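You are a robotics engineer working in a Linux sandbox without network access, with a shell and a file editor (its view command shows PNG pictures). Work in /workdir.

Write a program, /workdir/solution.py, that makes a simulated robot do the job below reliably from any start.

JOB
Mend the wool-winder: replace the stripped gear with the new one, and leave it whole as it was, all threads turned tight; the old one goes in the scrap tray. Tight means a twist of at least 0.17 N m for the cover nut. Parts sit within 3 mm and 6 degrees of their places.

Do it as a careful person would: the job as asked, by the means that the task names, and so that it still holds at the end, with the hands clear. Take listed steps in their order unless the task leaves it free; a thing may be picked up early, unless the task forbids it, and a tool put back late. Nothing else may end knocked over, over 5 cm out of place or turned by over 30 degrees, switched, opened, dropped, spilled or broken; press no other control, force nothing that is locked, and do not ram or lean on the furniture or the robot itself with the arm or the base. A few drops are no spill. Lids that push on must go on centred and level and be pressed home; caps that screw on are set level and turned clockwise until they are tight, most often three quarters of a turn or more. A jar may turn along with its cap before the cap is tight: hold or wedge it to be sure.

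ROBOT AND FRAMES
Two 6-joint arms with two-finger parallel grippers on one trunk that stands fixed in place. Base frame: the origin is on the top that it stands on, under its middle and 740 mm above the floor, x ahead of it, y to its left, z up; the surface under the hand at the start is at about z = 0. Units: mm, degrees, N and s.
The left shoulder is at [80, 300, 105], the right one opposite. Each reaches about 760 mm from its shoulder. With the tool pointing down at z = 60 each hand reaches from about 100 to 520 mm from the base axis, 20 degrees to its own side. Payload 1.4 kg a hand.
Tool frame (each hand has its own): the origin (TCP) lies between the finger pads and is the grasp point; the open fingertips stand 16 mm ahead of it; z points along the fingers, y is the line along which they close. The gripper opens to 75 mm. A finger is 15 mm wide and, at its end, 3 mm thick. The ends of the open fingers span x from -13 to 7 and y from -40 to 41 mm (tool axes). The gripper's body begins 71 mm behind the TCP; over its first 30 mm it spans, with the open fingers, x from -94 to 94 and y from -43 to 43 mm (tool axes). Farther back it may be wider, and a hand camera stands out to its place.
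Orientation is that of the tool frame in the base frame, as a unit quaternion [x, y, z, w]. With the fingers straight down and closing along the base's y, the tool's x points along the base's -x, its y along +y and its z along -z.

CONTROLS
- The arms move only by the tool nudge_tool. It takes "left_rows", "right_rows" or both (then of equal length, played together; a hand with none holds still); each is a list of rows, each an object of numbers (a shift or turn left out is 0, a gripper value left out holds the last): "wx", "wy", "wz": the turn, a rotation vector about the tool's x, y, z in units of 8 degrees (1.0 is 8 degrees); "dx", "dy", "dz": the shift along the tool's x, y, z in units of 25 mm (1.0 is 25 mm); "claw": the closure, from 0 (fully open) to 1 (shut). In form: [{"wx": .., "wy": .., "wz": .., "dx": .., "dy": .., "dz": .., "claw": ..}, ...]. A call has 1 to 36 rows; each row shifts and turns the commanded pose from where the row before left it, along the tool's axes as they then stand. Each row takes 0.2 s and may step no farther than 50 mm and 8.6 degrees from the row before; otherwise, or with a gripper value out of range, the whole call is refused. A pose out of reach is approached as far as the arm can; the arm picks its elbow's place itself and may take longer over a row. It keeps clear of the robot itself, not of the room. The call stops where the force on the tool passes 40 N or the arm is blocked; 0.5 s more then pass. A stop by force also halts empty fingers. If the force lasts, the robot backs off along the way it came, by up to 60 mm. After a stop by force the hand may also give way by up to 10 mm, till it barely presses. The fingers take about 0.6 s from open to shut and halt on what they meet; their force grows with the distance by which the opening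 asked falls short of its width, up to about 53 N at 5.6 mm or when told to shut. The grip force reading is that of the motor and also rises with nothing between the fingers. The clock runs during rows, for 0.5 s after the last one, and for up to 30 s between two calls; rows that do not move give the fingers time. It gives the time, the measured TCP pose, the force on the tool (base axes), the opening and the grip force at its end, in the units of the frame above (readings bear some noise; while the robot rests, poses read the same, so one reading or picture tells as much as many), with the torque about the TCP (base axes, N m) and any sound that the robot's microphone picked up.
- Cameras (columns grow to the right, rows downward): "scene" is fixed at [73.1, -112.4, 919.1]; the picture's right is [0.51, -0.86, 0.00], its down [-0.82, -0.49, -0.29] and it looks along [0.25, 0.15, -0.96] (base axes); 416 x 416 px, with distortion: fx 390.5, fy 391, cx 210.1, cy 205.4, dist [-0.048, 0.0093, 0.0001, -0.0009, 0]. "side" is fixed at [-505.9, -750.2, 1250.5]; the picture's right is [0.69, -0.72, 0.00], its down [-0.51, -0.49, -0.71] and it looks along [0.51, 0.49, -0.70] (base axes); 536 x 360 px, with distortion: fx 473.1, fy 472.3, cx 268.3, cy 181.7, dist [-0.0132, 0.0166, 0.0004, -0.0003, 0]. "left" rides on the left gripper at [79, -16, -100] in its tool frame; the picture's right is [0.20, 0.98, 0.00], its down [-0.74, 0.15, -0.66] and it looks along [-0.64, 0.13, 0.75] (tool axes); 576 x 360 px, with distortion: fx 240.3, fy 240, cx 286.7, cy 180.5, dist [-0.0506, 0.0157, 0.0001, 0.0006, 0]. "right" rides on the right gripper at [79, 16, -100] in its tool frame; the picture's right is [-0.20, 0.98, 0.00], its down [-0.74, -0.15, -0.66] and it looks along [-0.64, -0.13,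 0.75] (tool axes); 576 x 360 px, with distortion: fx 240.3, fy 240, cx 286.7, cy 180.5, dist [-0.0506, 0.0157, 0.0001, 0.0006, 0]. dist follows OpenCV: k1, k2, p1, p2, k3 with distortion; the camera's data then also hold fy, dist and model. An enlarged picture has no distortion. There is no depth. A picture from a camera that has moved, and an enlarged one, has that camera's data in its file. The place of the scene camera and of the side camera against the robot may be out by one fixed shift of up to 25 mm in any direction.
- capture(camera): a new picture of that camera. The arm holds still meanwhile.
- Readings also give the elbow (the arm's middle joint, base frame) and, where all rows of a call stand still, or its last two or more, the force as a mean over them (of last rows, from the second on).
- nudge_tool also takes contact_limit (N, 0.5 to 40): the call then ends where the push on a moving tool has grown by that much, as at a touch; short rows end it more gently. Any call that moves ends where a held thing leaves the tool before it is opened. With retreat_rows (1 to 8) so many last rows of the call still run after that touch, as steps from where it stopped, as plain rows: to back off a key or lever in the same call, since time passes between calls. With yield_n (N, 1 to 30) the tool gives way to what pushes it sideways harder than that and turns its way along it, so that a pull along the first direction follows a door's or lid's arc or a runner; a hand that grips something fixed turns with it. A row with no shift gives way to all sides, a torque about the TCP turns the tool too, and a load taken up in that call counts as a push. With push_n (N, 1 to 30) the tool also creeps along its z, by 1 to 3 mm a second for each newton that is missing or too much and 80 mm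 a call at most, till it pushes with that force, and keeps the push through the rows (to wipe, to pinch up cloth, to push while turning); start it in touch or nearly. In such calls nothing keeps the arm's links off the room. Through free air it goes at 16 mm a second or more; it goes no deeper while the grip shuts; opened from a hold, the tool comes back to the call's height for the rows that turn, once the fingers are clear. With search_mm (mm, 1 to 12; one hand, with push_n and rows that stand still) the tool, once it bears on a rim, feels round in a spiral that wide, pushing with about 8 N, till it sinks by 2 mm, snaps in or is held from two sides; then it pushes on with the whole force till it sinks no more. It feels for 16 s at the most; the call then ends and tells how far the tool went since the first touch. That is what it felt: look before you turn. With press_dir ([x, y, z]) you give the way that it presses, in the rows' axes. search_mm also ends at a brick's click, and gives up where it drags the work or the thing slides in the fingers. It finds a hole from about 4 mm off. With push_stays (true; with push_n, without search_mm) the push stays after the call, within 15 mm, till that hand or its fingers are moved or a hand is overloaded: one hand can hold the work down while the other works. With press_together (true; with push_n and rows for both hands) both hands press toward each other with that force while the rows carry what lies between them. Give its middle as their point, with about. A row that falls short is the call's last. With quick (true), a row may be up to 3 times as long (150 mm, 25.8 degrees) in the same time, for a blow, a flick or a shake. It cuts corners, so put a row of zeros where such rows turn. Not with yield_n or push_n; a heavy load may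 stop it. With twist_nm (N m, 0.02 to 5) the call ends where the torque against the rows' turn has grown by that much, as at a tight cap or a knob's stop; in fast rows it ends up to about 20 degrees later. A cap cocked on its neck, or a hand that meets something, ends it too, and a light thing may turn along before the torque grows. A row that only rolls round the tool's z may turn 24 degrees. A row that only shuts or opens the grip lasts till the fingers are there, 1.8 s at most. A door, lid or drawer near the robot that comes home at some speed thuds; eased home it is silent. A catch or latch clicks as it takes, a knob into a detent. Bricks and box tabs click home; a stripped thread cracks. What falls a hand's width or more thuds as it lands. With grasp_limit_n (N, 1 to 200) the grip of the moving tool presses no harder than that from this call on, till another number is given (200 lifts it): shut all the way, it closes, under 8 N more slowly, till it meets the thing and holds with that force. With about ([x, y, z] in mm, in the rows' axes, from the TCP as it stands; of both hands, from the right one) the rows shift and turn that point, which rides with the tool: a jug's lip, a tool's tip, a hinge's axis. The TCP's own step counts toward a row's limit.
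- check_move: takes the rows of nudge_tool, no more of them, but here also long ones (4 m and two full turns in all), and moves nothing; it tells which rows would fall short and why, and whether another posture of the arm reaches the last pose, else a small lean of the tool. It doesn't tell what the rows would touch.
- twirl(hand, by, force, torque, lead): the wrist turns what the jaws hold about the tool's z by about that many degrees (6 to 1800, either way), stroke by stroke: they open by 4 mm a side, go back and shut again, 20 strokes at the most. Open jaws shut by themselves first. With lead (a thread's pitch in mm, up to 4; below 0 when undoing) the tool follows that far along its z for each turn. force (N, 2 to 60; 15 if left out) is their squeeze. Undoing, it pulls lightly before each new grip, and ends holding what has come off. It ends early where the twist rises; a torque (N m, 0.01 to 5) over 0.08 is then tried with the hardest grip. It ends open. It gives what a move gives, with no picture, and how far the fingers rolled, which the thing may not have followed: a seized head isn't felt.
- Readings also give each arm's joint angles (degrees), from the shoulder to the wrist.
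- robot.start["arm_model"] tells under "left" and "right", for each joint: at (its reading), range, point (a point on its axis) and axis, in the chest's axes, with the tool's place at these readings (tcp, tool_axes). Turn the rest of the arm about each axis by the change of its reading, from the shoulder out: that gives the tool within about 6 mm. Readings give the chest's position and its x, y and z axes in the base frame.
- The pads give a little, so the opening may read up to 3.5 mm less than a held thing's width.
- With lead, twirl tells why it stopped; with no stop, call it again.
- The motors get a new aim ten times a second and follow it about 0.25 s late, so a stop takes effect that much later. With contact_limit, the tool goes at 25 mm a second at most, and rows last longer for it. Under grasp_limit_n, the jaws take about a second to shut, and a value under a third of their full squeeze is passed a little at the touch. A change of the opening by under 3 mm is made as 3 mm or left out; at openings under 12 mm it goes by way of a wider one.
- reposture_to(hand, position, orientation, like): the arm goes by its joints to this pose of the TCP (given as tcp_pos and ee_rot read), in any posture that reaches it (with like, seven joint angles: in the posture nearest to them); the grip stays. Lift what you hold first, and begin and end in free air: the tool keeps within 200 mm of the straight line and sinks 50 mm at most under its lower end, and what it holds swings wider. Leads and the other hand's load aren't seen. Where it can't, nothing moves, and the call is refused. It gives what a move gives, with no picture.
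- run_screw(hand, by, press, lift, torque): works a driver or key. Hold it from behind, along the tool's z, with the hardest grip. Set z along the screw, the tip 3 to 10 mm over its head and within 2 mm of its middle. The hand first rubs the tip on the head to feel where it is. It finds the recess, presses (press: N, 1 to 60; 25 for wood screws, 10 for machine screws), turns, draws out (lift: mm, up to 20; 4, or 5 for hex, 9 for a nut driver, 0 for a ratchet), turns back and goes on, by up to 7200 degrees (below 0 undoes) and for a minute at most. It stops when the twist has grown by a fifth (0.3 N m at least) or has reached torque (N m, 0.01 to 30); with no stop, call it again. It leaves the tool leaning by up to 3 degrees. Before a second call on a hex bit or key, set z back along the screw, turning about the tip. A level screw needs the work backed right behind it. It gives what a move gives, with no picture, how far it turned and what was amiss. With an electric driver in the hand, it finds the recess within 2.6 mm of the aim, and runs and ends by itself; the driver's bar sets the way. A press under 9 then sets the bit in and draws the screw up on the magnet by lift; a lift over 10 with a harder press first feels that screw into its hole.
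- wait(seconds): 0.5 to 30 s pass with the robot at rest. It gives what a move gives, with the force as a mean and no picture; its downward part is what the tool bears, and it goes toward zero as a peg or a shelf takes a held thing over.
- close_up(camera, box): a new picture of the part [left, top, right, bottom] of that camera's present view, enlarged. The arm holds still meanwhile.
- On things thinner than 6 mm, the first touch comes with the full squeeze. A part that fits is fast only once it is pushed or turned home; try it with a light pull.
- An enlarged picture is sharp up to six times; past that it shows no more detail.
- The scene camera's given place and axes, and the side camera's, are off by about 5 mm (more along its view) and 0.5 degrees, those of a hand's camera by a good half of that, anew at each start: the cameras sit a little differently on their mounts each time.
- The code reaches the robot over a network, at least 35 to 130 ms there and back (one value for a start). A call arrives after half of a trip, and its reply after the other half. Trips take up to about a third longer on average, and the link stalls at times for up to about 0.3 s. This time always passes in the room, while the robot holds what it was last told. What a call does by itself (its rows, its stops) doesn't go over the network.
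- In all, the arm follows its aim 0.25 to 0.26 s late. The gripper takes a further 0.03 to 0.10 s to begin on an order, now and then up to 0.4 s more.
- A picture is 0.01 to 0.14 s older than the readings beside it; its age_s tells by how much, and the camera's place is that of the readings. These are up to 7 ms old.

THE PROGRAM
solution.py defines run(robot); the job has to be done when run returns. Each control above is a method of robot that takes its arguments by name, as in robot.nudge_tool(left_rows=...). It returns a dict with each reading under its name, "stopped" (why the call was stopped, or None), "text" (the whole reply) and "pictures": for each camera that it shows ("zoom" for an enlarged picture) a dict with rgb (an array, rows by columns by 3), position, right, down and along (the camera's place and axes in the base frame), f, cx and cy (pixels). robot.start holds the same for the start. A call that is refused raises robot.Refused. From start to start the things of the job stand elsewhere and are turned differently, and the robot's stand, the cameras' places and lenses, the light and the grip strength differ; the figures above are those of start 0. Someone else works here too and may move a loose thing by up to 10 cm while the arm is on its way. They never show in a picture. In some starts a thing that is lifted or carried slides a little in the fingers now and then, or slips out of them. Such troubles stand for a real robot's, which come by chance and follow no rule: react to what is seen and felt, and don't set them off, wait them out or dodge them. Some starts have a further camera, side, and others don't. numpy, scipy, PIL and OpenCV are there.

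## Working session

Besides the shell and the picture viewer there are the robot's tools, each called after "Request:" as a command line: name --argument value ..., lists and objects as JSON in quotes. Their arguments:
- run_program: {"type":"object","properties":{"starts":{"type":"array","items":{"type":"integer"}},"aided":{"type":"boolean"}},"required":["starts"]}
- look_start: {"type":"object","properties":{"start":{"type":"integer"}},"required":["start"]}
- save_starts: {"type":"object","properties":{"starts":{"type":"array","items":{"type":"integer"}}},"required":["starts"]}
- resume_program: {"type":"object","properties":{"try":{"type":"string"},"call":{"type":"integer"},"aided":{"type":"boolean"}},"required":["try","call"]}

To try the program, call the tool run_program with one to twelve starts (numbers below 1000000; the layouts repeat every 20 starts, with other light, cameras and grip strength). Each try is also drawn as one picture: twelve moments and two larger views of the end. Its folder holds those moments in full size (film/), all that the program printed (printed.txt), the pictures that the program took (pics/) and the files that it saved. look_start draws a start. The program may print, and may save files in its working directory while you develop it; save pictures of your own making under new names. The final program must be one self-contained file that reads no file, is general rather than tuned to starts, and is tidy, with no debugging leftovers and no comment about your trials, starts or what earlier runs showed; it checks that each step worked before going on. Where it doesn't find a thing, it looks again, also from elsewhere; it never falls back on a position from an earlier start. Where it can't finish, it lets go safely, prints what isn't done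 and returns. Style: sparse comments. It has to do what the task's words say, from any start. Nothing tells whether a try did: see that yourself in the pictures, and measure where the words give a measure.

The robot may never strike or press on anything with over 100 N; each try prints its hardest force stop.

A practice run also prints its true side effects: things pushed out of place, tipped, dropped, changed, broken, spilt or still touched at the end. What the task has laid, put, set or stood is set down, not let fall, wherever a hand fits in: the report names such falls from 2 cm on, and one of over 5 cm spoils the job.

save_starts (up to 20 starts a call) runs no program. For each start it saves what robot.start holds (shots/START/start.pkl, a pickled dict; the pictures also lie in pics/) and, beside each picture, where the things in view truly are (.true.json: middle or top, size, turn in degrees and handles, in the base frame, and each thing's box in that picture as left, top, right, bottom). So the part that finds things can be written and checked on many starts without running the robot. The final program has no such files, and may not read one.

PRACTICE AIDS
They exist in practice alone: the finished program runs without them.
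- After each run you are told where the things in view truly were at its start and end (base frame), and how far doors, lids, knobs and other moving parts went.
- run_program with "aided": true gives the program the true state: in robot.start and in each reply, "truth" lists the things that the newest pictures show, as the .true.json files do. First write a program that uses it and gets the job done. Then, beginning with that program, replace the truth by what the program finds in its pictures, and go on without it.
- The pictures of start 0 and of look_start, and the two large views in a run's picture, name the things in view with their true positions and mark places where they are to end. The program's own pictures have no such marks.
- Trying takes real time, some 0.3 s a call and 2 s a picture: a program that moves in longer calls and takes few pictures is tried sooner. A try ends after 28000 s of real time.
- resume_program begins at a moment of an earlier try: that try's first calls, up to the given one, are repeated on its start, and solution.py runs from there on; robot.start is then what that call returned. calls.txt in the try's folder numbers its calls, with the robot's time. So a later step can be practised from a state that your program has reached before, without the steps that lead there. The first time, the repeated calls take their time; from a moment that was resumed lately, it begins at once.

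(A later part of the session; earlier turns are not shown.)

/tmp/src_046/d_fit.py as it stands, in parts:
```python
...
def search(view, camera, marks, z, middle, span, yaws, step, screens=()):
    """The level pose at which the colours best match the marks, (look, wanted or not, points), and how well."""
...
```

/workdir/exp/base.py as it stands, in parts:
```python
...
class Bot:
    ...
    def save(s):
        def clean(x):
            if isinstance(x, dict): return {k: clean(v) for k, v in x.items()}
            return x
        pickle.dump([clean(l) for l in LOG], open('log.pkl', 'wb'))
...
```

View /workdir/runs/046_start310/film.png

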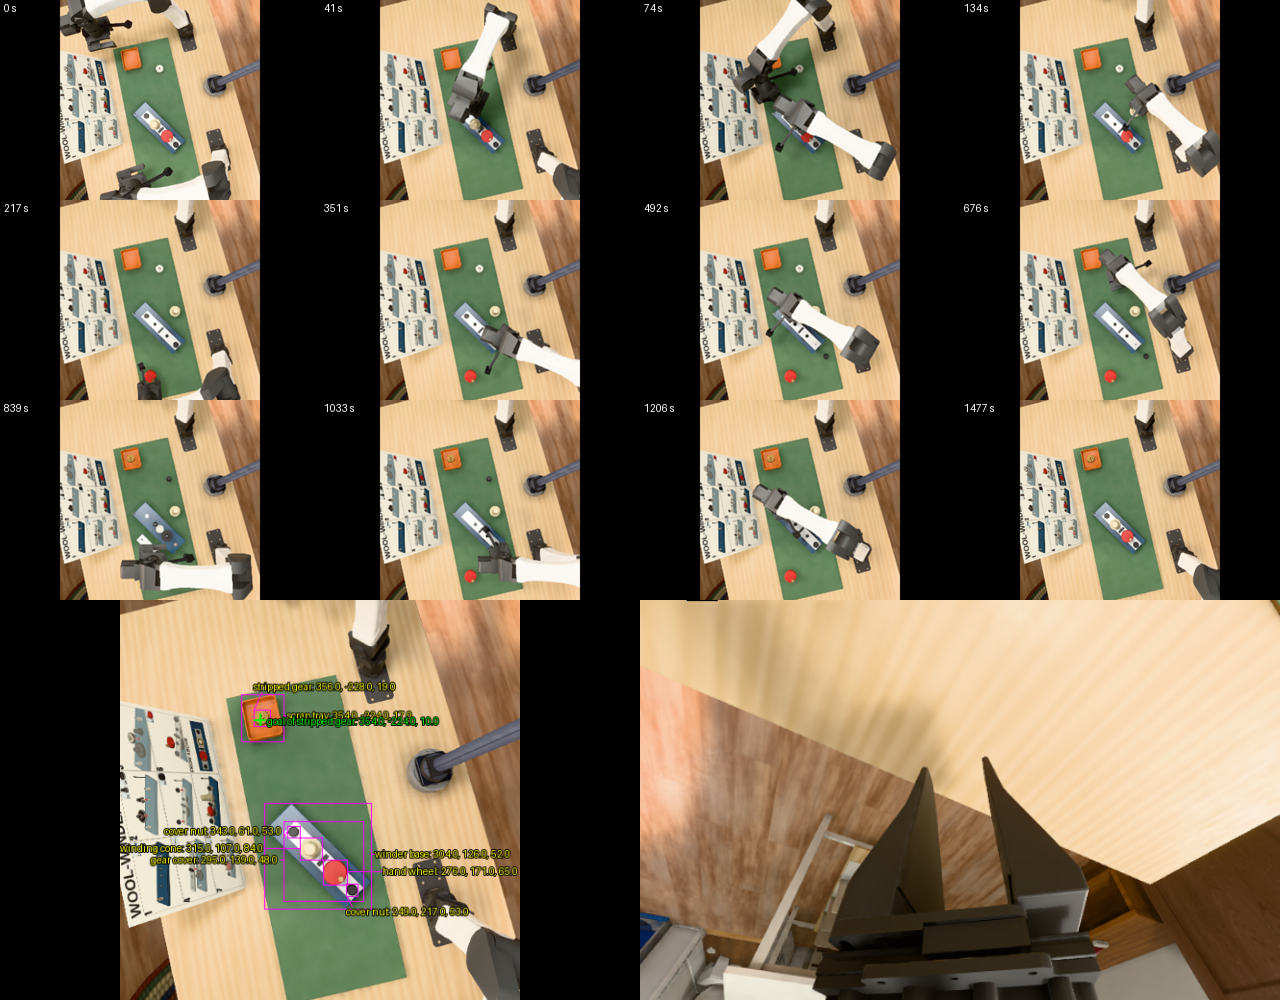

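```bash
cd /workdir; ls runs/046_start310 runs/046_start310/film | head -40; ls runs/046_start310/pics | wc -l; sed -n 1,12p runs/046_start310/calls.txt | cut -c1-260; for s in 302 303 307 308; do echo == $s; cat runs/046_start$s/printed.txt; done; grep -ic 'thud' runs/046_start*/calls.txt
```

```text
runs/046_start310:
calls.txt
film
film.png
pics
printed.txt
solution.py

runs/046_start310/film:
00_0s.png
01_41s.png
02_74s.png
03_134s.png
04_217s.png
05_351s.png
06_492s.png
07_676s.png
08_839s.png
09_1033s.png
10_1206s.png
11_1477s.png
644
1 0.9 s nudge_tool
2 1.7 s nudge_tool
3 4.7 s nudge_tool
4 7.7 s nudge_tool
5 7.8 s capture
6 8.8 s nudge_tool
7 9.8 s nudge_tool
8 9.9 s capture
9 13.1 s nudge_tool
10 13.2 s capture
11 13.2 s close_up
12 13.3 s close_up
== 302
Setback: the new gear is not where it was
== 303
Setback: the new gear is not where it was
== 307
Setback: the cover nut is not where it was
== 308
Setback: the stripped gear is not where it was
runs/046_start300/calls.txt:0
runs/046_start301/calls.txt:0
runs/046_start302/calls.txt:0
runs/046_start303/calls.txt:0
runs/046_start304/calls.txt:0
runs/046_start305/calls.txt:0
runs/046_start306/calls.txt:0
runs/046_start307/calls.txt:0
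runs/046_start308/calls.txt:0
runs/046_start309/calls.txt:0
runs/046_start310/calls.txt:0
runs/046_start311/calls.txt:0
```

```bash
cd /workdir && python3 - <<'E'
import glob, re
from PIL import Image, ImageDraw
calls = {int(l.split()[0]): float(l.split()[1]) for l in open('runs/046_start310/calls.txt')}
fs = sorted(glob.glob('runs/046_start310/pics/*_left.png'), key=lambda f:int(re.search(r'(\d+)_left',f)[1]))
print(len(fs), [f.split('/')[-1] for f in fs])
print([(k,v) for k,v in calls.items() if 790<v<840 and k%5==0])
E
for s in 302 303 307 308; do ls runs/046_start$s/film | tr '\n' ' '; echo; ls runs/046_start$s/pics/*_right.png runs/046_start$s/pics/*_scene.png | xargs -n1 basename | tr '\n' ' '; echo; done
```

```text
64 ['000_left.png', '011_left.png', '022_left.png', '027_left.png', '033_left.png', '059_left.png', '088_left.png', '125_left.png', '151_left.png', '184_left.png', '204_left.png', '218_left.png', '233_left.png', '248_left.png', '259_left.png', '274_left.png', '320_left.png', '359_left.png', '392_left.png', '430_left.png', '447_left.png', '462_left.png', '486_left.png', '553_left.png', '568_left.png', '577_left.png', '586_left.png', '595_left.png', '603_left.png', '610_left.png', '633_left.png', '645_left.png', '657_left.png', '665_left.png', '674_left.png', '684_left.png', '694_left.png', '712_left.png', '718_left.png', '732_left.png', '745_left.png', '761_left.png', '776_left.png', '800_left.png', '805_left.png', '822_left.png', '827_left.png', '864_left.png', '902_left.png', '943_left.png', '981_left.png', '1009_left.png', '1015_left.png', '1032_left.png', '1040_left.png', '1050_left.png', '1056_left.png', '1066_left.png', '1082_left.png', '1089_left.png', '1105_left.png', '1114_left.png', '1122_left.png', '1136_left.png']
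[(505, 794.6), (510, 801.0), (515, 807.5), (520, 810.0), (525, 813.1), (530, 814.9), (535, 819.0), (540, 820.7), (545, 825.2), (550, 830.7), (555, 834.3), (560, 838.9)]
00_0s.png 01_44s.png 02_83s.png 03_129s.png 04_207s.png 05_325s.png 06_511s.png 07_668s.png 08_828s.png 09_970s.png 10_1197s.png 11_1407s.png 
000_right.png 000_scene.png 006_scene.png 009_scene.png 016_right.png 038_right.png 044_right.png 051_scene.png 054_scene.png 067_right.png 072_right.png 135_right.png 140_right.png 487_right.png 490_right.png 504_right.png 514_right.png 533_right.png 
00_0s.png 01_44s.png 02_82s.png 03_149s.png 04_231s.png 05_373s.png 06_514s.png 07_673s.png 08_833s.png 09_1032s.png 10_1276s.png 11_1497s.png 
000_right.png 000_scene.png 006_scene.png 009_scene.png 016_right.png 039_right.png 045_right.png 052_scene.png 055_scene.png 068_right.png 071_right.png 128_right.png 133_right.png 506_right.png 509_right.png 522_right.png 533_right.png 577_right.png 
00_0s.png 01_40s.png 02_79s.png 03_133s.png 04_209s.png 05_348s.png 06_536s.png 07_661s.png 08_816s.png 09_1004s.png 10_1242s.png 11_1501s.png 
000_right.png 000_scene.png 006_scene.png 009_scene.png 020_right.png 044_right.png 050_right.png 057_scene.png 060_scene.png 073_right.png 077_right.png 136_right.png 142_right.png 520_right.png 523_right.png 538_right.png 549_right.png 
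00_0s.png 01_45s.png 02_83s.png 03_142s.png 04_235s.png 05_376s.png 06_520s.png 07_678s.png 08_845s.png 09_1047s.png 10_1294s.png 11_1578s.png 
000_right.png 000_scene.png 006_scene.png 009_scene.png 016_right.png 039_right.png 045_right.png 052_scene.png 055_scene.png 068_right.png 072_right.png 134_right.png 139_right.png 542_right.png 545_right.png 564_right.png 567_right.png 580_right.png 
```

```bash
cd /workdir && python3 - <<'E'
from PIL import Image, ImageDraw
items = [('310','pics/610_left.png'),('310','pics/633_left.png'),('310','pics/645_left.png'),
 ('302','film/07_668s.png'),('302','film/08_828s.png'),('303','film/07_673s.png'),('303','film/08_833s.png'),
 ('307','film/08_816s.png'),('307','film/09_1004s.png'),('308','film/07_678s.png'),('308','film/08_845s.png')]
M = Image.new('RGB',(1728,360+2*416))
for k,(s,f) in enumerate(items):
    im = Image.open(f'runs/046_start{s}/{f}').convert('RGB')
    if k>=3: im = im.resize((416,416))
    ImageDraw.Draw(im).text((4,4), s+' '+f, fill=(255,0,255))
    M.paste(im, (576*k,0) if k<3 else (416*((k-3)%4), 360+416*((k-3)//4)))
M.save('pics/m.png')
E
```

```text
(no output)
```

View /workdir/pics/m.png

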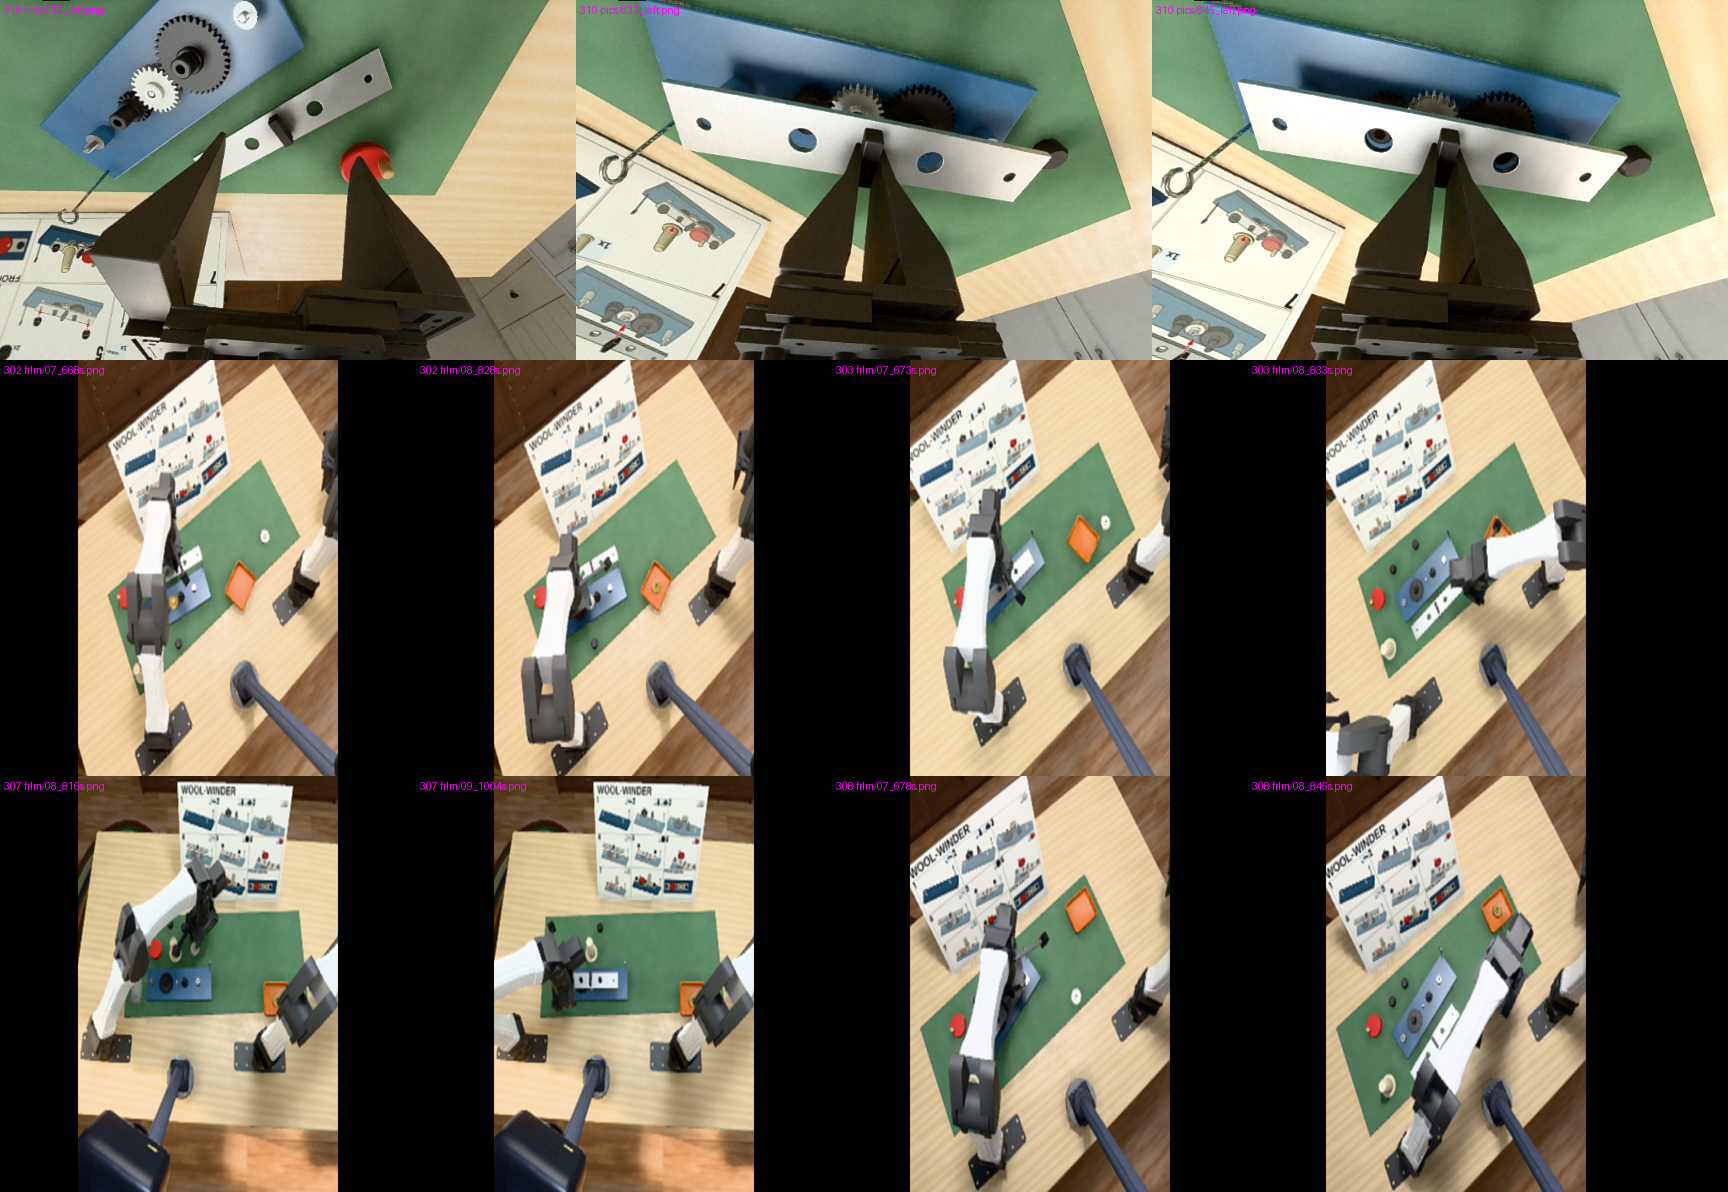

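Request:
run_program --starts '[312,313,314,315,316,317,318,319]'

```text
start 312: the program ran to its end; ended at 1408 s after 955 calls; force stops 0; side effects: none; picture: runs/047_start312/film.png
truly, at the start (base frame, mm): winder base middle [334.0, 187.0, 52.0], turned -90.0 degrees; gear cover middle [334.0, 202.0, 48.0], turned -90.0 degrees; drive gear middle [334.0, 239.0, 38.0], turned -90.0 degrees; new gear middle [186.0, -96.0, 15.0], turned -55.0 degrees; spindle gear middle [334.0, 164.0, 38.0], turned -78.0 degrees; cover nut middle [333.0, 293.0, 53.0], turned -90.0 degrees; cover nut middle [335.0, 111.0, 53.0], turned -90.0 degrees; hand wheel middle [334.0, 239.0, 65.0], turned -90.0 degrees; winding cone middle [334.0, 164.0, 84.0], turned -78.0 degrees; stripped gear middle [334.0, 194.0, 29.0], turned -82.0 degrees; scrap top [352.0, -218.0, 10.0], turned -89.0 degrees; scrap tray middle [352.0, -218.0, 17.0], turned -89.0 degrees; winder leaflet middle [572.0, 159.0, 133.0], turned -86.0 degrees; project board middle [285.0, 75.0, 3.0], turned -89.0 degrees
truly, at the end (base frame, mm): winder base middle [338.0, 188.0, 52.0], turned -89.0 degrees; gear cover middle [338.0, 203.0, 48.0], turned -89.0 degrees; drive gear middle [338.0, 240.0, 38.0], turned -89.0 degrees; new gear middle [338.0, 195.0, 29.0], turned 113.0 degrees; spindle gear middle [338.0, 165.0, 38.0], turned -78.0 degrees; cover nut middle [336.0, 294.0, 53.0], turned 92.0 degrees; cover nut middle [340.0, 112.0, 53.0], turned -88.0 degrees; hand wheel middle [338.0, 240.0, 65.0], turned -87.0 degrees; winding cone middle [338.0, 165.0, 84.0], turned -77.0 degrees; stripped gear middle [352.0, -220.0, 19.0], turned 135.0 degrees; scrap top [352.0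, -218.0, 10.0], turned -89.0 degrees; scrap tray middle [352.0, -218.0, 17.0], turned -89.0 degrees; project board middle [285.0, 76.0, 3.0], turned -89.0 degrees

start 313: the program ran to its end; ended at 1465 s after 1027 calls; force stops 0; side effects: none; picture: runs/047_start313/film.png
truly, at the start (base frame, mm): winder base middle [221.0, 203.0, 52.0], turned -92.0 degrees; gear cover middle [221.0, 218.0, 48.0], turned -92.0 degrees; drive gear middle [222.0, 255.0, 38.0], turned -92.0 degrees; new gear middle [198.0, 12.0, 15.0], turned 102.0 degrees; cover nut middle [224.0, 309.0, 53.0], turned -92.0 degrees; cover nut middle [218.0, 127.0, 53.0], turned -92.0 degrees; hand wheel middle [222.0, 255.0, 65.0], turned -92.0 degrees; winding cone middle [220.0, 180.0, 84.0], turned -81.0 degrees; scrap top [373.0, -257.0, 10.0], turned -86.0 degrees; scrap tray middle [373.0, -257.0, 17.0], turned -86.0 degrees; winder leaflet middle [580.0, 80.0, 133.0], turned -90.0 degrees; project board middle [291.0, 33.0, 3.0], turned -86.0 degrees
truly, at the end (base frame, mm): winder base middle [219.0, 205.0, 52.0], turned -92.0 degrees; gear cover middle [219.0, 220.0, 48.0], turned -92.0 degrees; drive gear middle [221.0, 257.0, 38.0], turned -92.0 degrees; new gear middle [220.0, 212.0, 29.0], turned -114.0 degrees; cover nut middle [223.0, 311.0, 53.0], turned 112.0 degrees; cover nut middle [216.0, 129.0, 53.0], turned -111.0 degrees; hand wheel middle [221.0, 257.0, 65.0], turned -89.0 degrees; winding cone middle [218.0, 182.0, 84.0], turned -80.0 degrees; stripped gear middle [377.0, -260.0, 19.0], turned 106.0 degrees; scrap top [373.0, -257.0, 10.0], turned -86.0 degrees; scrap tray middle [373.0, -257.0, 17.0], turned -86.0 degrees

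start 314: the program ran to its end; ended at 1485 s after 1026 calls; force stops 0; side effects: none; picture: runs/047_start314/film.png
truly, at the start (base frame, mm): winder base middle [290.0, 43.0, 52.0], turned -130.0 degrees; gear cover middle [300.0, 54.0, 48.0], turned -130.0 degrees; drive gear middle [323.0, 83.0, 38.0], turned -130.0 degrees; new gear middle [193.0, -165.0, 15.0], turned -178.0 degrees; spindle gear middle [275.0, 25.0, 38.0], turned -118.0 degrees; cover nut middle [357.0, 124.0, 53.0], turned -130.0 degrees; cover nut middle [242.0, -16.0, 53.0], turned -130.0 degrees; hand wheel middle [323.0, 83.0, 65.0], turned -130.0 degrees; winding cone middle [275.0, 25.0, 84.0], turned -118.0 degrees; stripped gear middle [294.0, 48.0, 29.0], turned -122.0 degrees; scrap top [223.0, -379.0, 10.0], turned -73.0 degrees; scrap tray middle [223.0, -379.0, 17.0], turned -73.0 degrees; project board middle [298.0, -92.0, 3.0], turned -90.0 degrees; winder leaflet middle [566.0, -44.0, 133.0], turned -90.0 degrees
truly, at the end (base frame, mm): winder base middle [291.0, 42.0, 52.0], turned -131.0 degrees; gear cover middle [300.0, 53.0, 48.0], turned -131.0 degrees; drive gear middle [325.0, 82.0, 38.0], turned -130.0 degrees; new gear middle [296.0, 48.0, 29.0], turned 41.0 degrees; spindle gear middle [276.0, 25.0, 38.0], turned -119.0 degrees; cover nut middle [360.0, 123.0, 53.0], turned 56.0 degrees; cover nut middle [241.0, -15.0, 53.0], turned -64.0 degrees; hand wheel middle [325.0, 82.0, 65.0], turned -129.0 degrees; winding cone middle [276.0, 25.0, 84.0], turned -120.0 degrees; stripped gear middle [223.0, -379.0, 19.0], turned -91.0 degrees; scrap top [223.0, -379.0, 10.0], turned -73.0 degrees; scrap tray middle [223.0, -379.0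, 17.0], turned -73.0 degrees; project board middle [297.0, -92.0, 3.0], turned -90.0 degrees

start 315: the program ran to its end; ended at 1569 s after 1136 calls; force stops 0; side effects: none; picture: runs/047_start315/film.png
truly, at the start (base frame, mm): winder base middle [224.0, 164.0, 52.0], turned -79.0 degrees; gear cover middle [221.0, 179.0, 48.0], turned -79.0 degrees; drive gear middle [214.0, 215.0, 38.0], turned -79.0 degrees; new gear middle [228.0, -285.0, 15.0], turned -98.0 degrees; cover nut middle [204.0, 268.0, 53.0], turned -79.0 degrees; cover nut middle [238.0, 89.0, 53.0], turned -79.0 degrees; hand wheel middle [214.0, 215.0, 65.0], turned -79.0 degrees; winding cone middle [228.0, 141.0, 84.0], turned -68.0 degrees; stripped gear middle [223.0, 171.0, 29.0], turned -72.0 degrees; scrap top [371.0, -324.0, 10.0], turned -87.0 degrees; scrap tray middle [371.0, -324.0, 17.0], turned -87.0 degrees; winder leaflet middle [576.0, -132.0, 133.0], turned -87.0 degrees; project board middle [296.0, -32.0, 3.0], turned -87.0 degrees
truly, at the end (base frame, mm): winder base middle [223.0, 163.0, 52.0], turned -79.0 degrees; gear cover middle [220.0, 177.0, 48.0], turned -80.0 degrees; drive gear middle [213.0, 214.0, 38.0], turned -79.0 degrees; new gear middle [222.0, 170.0, 29.0], turned -27.0 degrees; cover nut middle [203.0, 267.0, 53.0], turned -11.0 degrees; cover nut middle [237.0, 88.0, 53.0], turned -59.0 degrees; hand wheel middle [213.0, 214.0, 65.0], turned -77.0 degrees; winding cone middle [227.0, 140.0, 84.0], turned -68.0 degrees; stripped gear middle [370.0, -326.0, 19.0], turned 180.0 degrees; scrap top [371.0, -324.0, 10.0], turned -87.0 degrees; scrap tray middle [371.0, -324.0, 17.0], turned -87.0 degrees

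start 316: the program ran to its end; ended at 1453 s after 1010 calls; force stops 0; side effects: none; picture: runs/047_start316/film.png
truly, at the start (base frame, mm): winder base middle [320.0, 130.0, 52.0], turned -67.0 degrees; gear cover middle [314.0, 144.0, 48.0], turned -67.0 degrees; drive gear middle [299.0, 178.0, 38.0], turned -67.0 degrees; new gear middle [211.0, -48.0, 15.0], turned -113.0 degrees; cover nut middle [278.0, 227.0, 53.0], turned -67.0 degrees; cover nut middle [350.0, 60.0, 53.0], turned -67.0 degrees; hand wheel middle [299.0, 178.0, 65.0], turned -67.0 degrees; winding cone middle [329.0, 109.0, 84.0], turned -55.0 degrees; stripped gear middle [317.0, 136.0, 29.0], turned -59.0 degrees; scrap top [247.0, -243.0, 10.0], turned 85.0 degrees; scrap tray middle [247.0, -243.0, 17.0], turned 85.0 degrees; winder leaflet middle [580.0, 80.0, 133.0], turned -90.0 degrees; project board middle [298.0, 46.0, 3.0], turned -85.0 degrees
truly, at the end (base frame, mm): winder base middle [320.0, 132.0, 52.0], turned -66.0 degrees; gear cover middle [313.0, 146.0, 48.0], turned -66.0 degrees; drive gear middle [299.0, 180.0, 38.0], turned -66.0 degrees; new gear middle [317.0, 139.0, 29.0], turned 47.0 degrees; cover nut middle [277.0, 229.0, 53.0], turned 133.0 degrees; cover nut middle [350.0, 62.0, 53.0], turned -48.0 degrees; hand wheel middle [299.0, 180.0, 65.0], turned -64.0 degrees; winding cone middle [329.0, 111.0, 84.0], turned -56.0 degrees; stripped gear middle [246.0, -242.0, 19.0], turned -90.0 degrees; scrap top [247.0, -242.0, 10.0], turned 85.0 degrees; scrap tray middle [247.0, -242.0, 17.0], turned 85.0 degrees

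start 317: the program ran to its end; ended at 1524 s after 1049 calls; force stops 0; side effects: none; picture: runs/047_start317/film.png
truly, at the start (base frame, mm): winder base middle [278.0, 106.0, 52.0], turned -102.0 degrees; gear cover middle [281.0, 121.0, 48.0], turned -102.0 degrees; drive gear middle [288.0, 157.0, 38.0], turned -102.0 degrees; new gear middle [168.0, 32.0, 15.0], turned 48.0 degrees; cover nut middle [299.0, 210.0, 53.0], turned -102.0 degrees; cover nut middle [263.0, 32.0, 53.0], turned -102.0 degrees; hand wheel middle [288.0, 157.0, 65.0], turned -102.0 degrees; winding cone middle [273.0, 84.0, 84.0], turned -90.0 degrees; stripped gear middle [279.0, 113.0, 29.0], turned -94.0 degrees; scrap top [310.0, -340.0, 10.0], turned -13.0 degrees; scrap tray middle [310.0, -340.0, 17.0], turned -13.0 degrees; project board middle [306.0, -85.0, 3.0], turned -89.0 degrees; winder leaflet middle [566.0, -61.0, 133.0], turned -90.0 degrees
truly, at the end (base frame, mm): winder base middle [276.0, 107.0, 52.0], turned -102.0 degrees; gear cover middle [279.0, 122.0, 48.0], turned -102.0 degrees; drive gear middle [288.0, 158.0, 38.0], turned -102.0 degrees; new gear middle [278.0, 113.0, 29.0], turned -170.0 degrees; cover nut middle [299.0, 211.0, 53.0], turned 78.0 degrees; cover nut middle [260.0, 33.0, 53.0], turned -138.0 degrees; hand wheel middle [288.0, 158.0, 65.0], turned -100.0 degrees; winding cone middle [271.0, 85.0, 84.0], turned -91.0 degrees; stripped gear middle [313.0, -342.0, 19.0], turned -59.0 degrees; scrap top [310.0, -340.0, 10.0], turned -13.0 degrees; scrap tray middle [310.0, -340.0, 17.0], turned -13.0 degrees; project board middle [306.0, -84.0, 3.0], turned -89.0 degrees

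start 318: the program ran to its end; ended at 1357 s after 933 calls; force stops 0; side effects: none; picture: runs/047_start318/film.png
truly, at the start (base frame, mm): winder base middle [323.0, 163.0, 52.0], turned -117.0 degrees; gear cover middle [330.0, 176.0, 48.0], turned -117.0 degrees; drive gear middle [347.0, 210.0, 38.0], turned -117.0 degrees; new gear middle [196.0, -53.0, 15.0], turned 147.0 degrees; cover nut middle [371.0, 258.0, 53.0], turned -117.0 degrees; cover nut middle [289.0, 95.0, 53.0], turned -117.0 degrees; hand wheel middle [347.0, 210.0, 65.0], turned -117.0 degrees; winding cone middle [313.0, 143.0, 84.0], turned -105.0 degrees; scrap top [225.0, -170.0, 10.0], turned -102.0 degrees; project board middle [302.0, 124.0, 3.0], turned -87.0 degrees; scrap tray middle [225.0, -170.0, 17.0], turned -102.0 degrees; winder leaflet middle [578.0, 115.0, 133.0], turned -90.0 degrees
truly, at the end (base frame, mm): winder base middle [324.0, 164.0, 52.0], turned -117.0 degrees; gear cover middle [331.0, 177.0, 48.0], turned -117.0 degrees; drive gear middle [347.0, 210.0, 38.0], turned -116.0 degrees; new gear middle [327.0, 171.0, 29.0], turned -94.0 degrees; cover nut middle [372.0, 259.0, 53.0], turned 79.0 degrees; cover nut middle [290.0, 96.0, 53.0], turned -96.0 degrees; hand wheel middle [347.0, 210.0, 65.0], turned -116.0 degrees; winding cone middle [314.0, 144.0, 84.0], turned -105.0 degrees; stripped gear middle [226.0, -168.0, 19.0], turned -179.0 degrees; scrap top [225.0, -170.0, 10.0], turned -102.0 degrees; scrap tray middle [225.0, -170.0, 17.0], turned -102.0 degrees; project board middle [302.0, 124.0, 3.0], turned -87.0 degrees

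start 319: the program ran to its end; ended at 1526 s after 1086 calls; force stops 0; side effects: none; picture: runs/047_start319/film.png
truly, at the start (base frame, mm): winder base middle [332.0, 29.0, 52.0], turned -93.0 degrees; gear cover middle [333.0, 44.0, 48.0], turned -93.0 degrees; drive gear middle [335.0, 80.0, 38.0], turned -93.0 degrees; new gear middle [320.0, -195.0, 15.0], turned -105.0 degrees; cover nut middle [338.0, 134.0, 53.0], turned -93.0 degrees; cover nut middle [327.0, -47.0, 53.0], turned -93.0 degrees; hand wheel middle [335.0, 80.0, 65.0], turned -93.0 degrees; winding cone middle [330.0, 6.0, 84.0], turned -82.0 degrees; stripped gear middle [332.0, 36.0, 29.0], turned -86.0 degrees; scrap top [173.0, 7.0, 10.0], turned 86.0 degrees; winder leaflet middle [583.0, 106.0, 133.0], turned -89.0 degrees; project board middle [316.0, 55.0, 3.0], turned -89.0 degrees; scrap tray middle [172.0, 7.0, 17.0], turned 86.0 degrees
truly, at the end (base frame, mm): winder base middle [330.0, 28.0, 52.0], turned -94.0 degrees; gear cover middle [330.0, 42.0, 48.0], turned -94.0 degrees; drive gear middle [333.0, 80.0, 38.0], turned -94.0 degrees; new gear middle [330.0, 35.0, 29.0], turned -71.0 degrees; cover nut middle [338.0, 134.0, 53.0], turned 111.0 degrees; cover nut middle [324.0, -48.0, 53.0], turned -72.0 degrees; hand wheel middle [333.0, 80.0, 65.0], turned -91.0 degrees; winding cone middle [328.0, 6.0, 84.0], turned -83.0 degrees; stripped gear middle [171.0, 9.0, 18.0], turned -46.0 degrees; scrap top [173.0, 7.0, 10.0], turned 86.0 degrees
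Setback: the new gear is not where it was
```

```bash
cd /workdir && cmp solution.py /tmp/final_046.py && cmp solution.py runs/047_start319/solution.py && echo same; grep -nE 'open\(|truth|pickle|import os' solution.py; grep -H . runs/04[67]_start*/printed.txt; python3 - <<'E'
import glob
from PIL import Image, ImageDraw
ds = sorted(glob.glob('runs/04[67]_start*'))
M = Image.new('RGB',(5*300,4*375))
for k,d in enumerate(ds):
    im = Image.open(sorted(glob.glob(d+'/film/*.png'))[-1]).convert('RGB'); im.thumbnail((300,375))
    ImageDraw.Draw(im).text((4,4), d[-3:], fill=(255,0,255))
    M.paste(im,(300*(k%5),375*(k//5)))
M.save('pics/m.png')
E
```

```text
same
runs/046_start302/printed.txt:Setback: the new gear is not where it was
runs/046_start303/printed.txt:Setback: the new gear is not where it was
runs/046_start307/printed.txt:Setback: the cover nut is not where it was
runs/046_start308/printed.txt:Setback: the stripped gear is not where it was
runs/047_start319/printed.txt:Setback: the new gear is not where it was
```

View /workdir/pics/m.png

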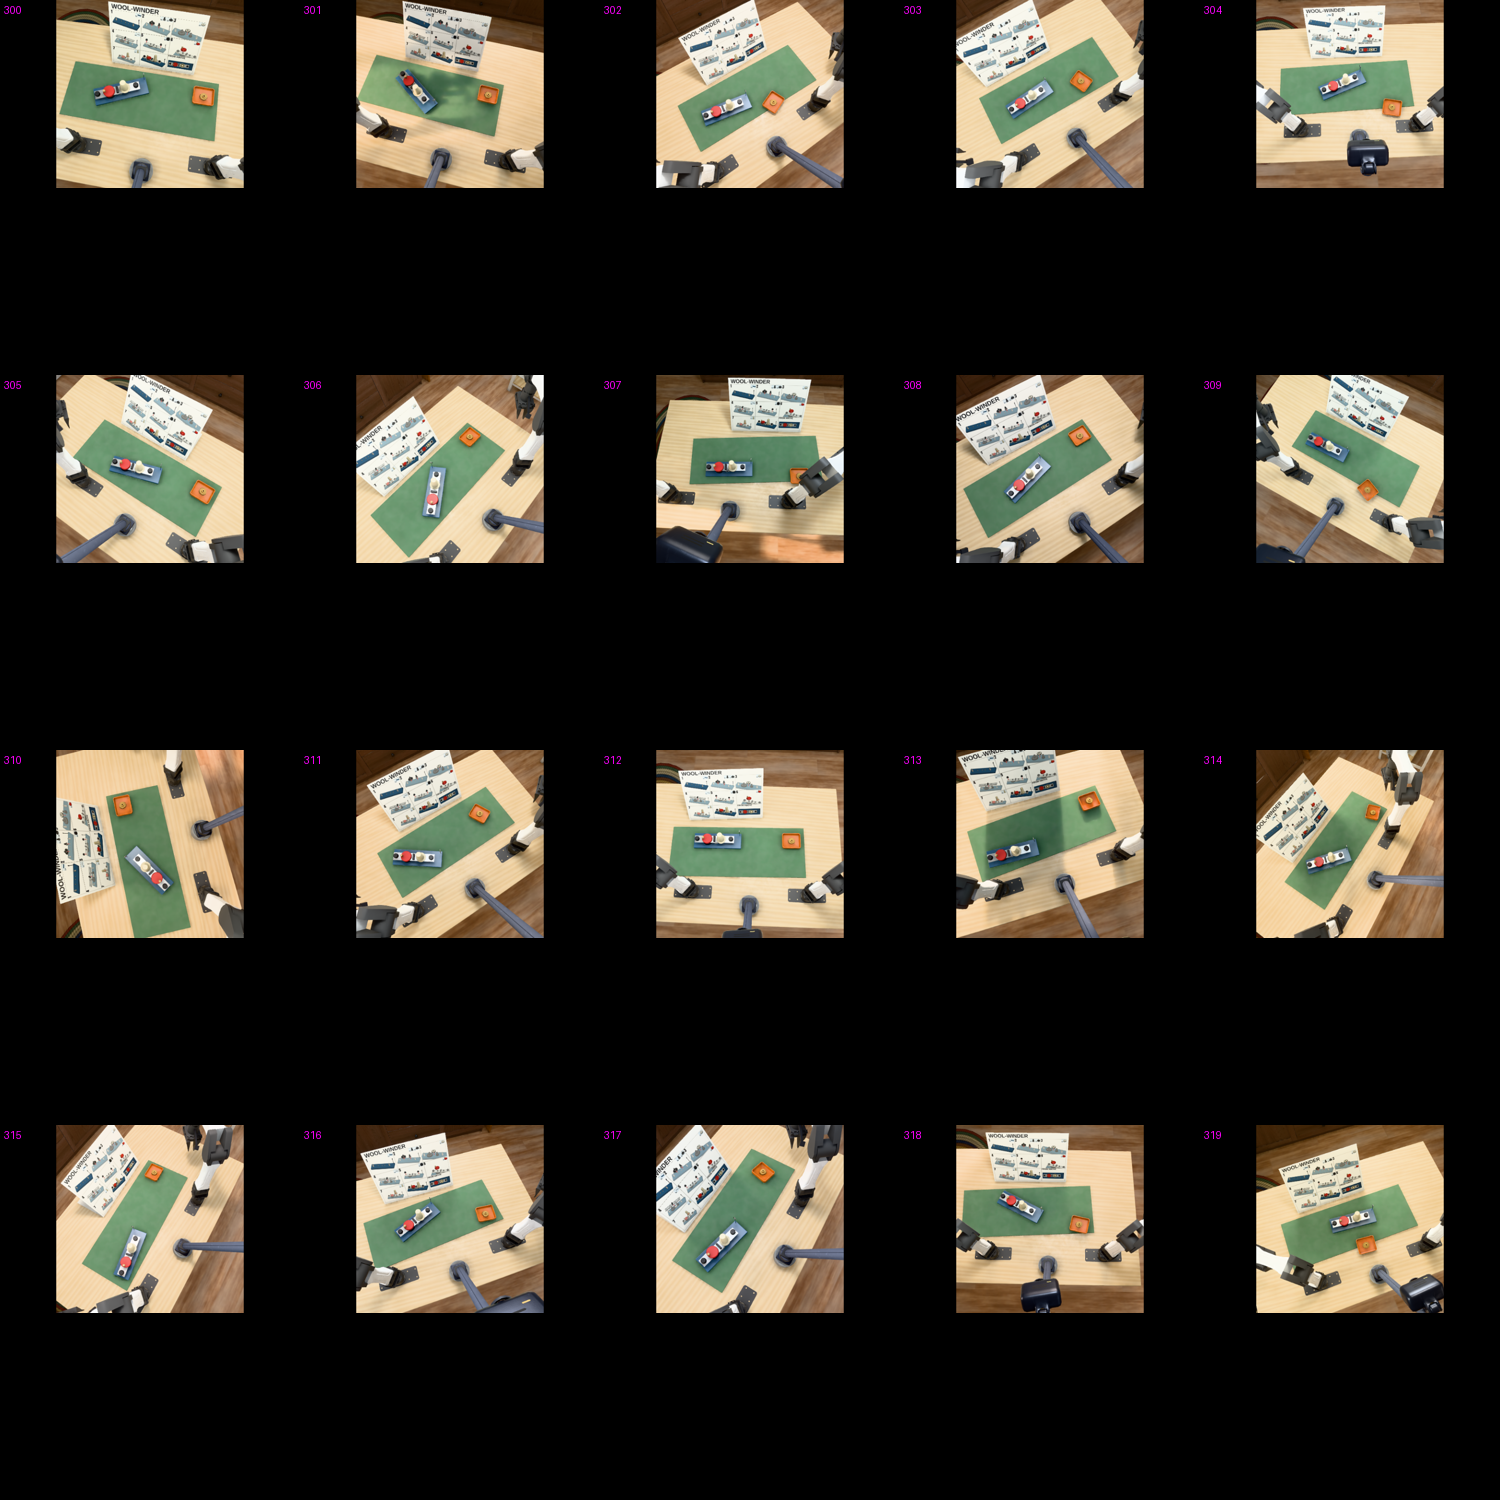

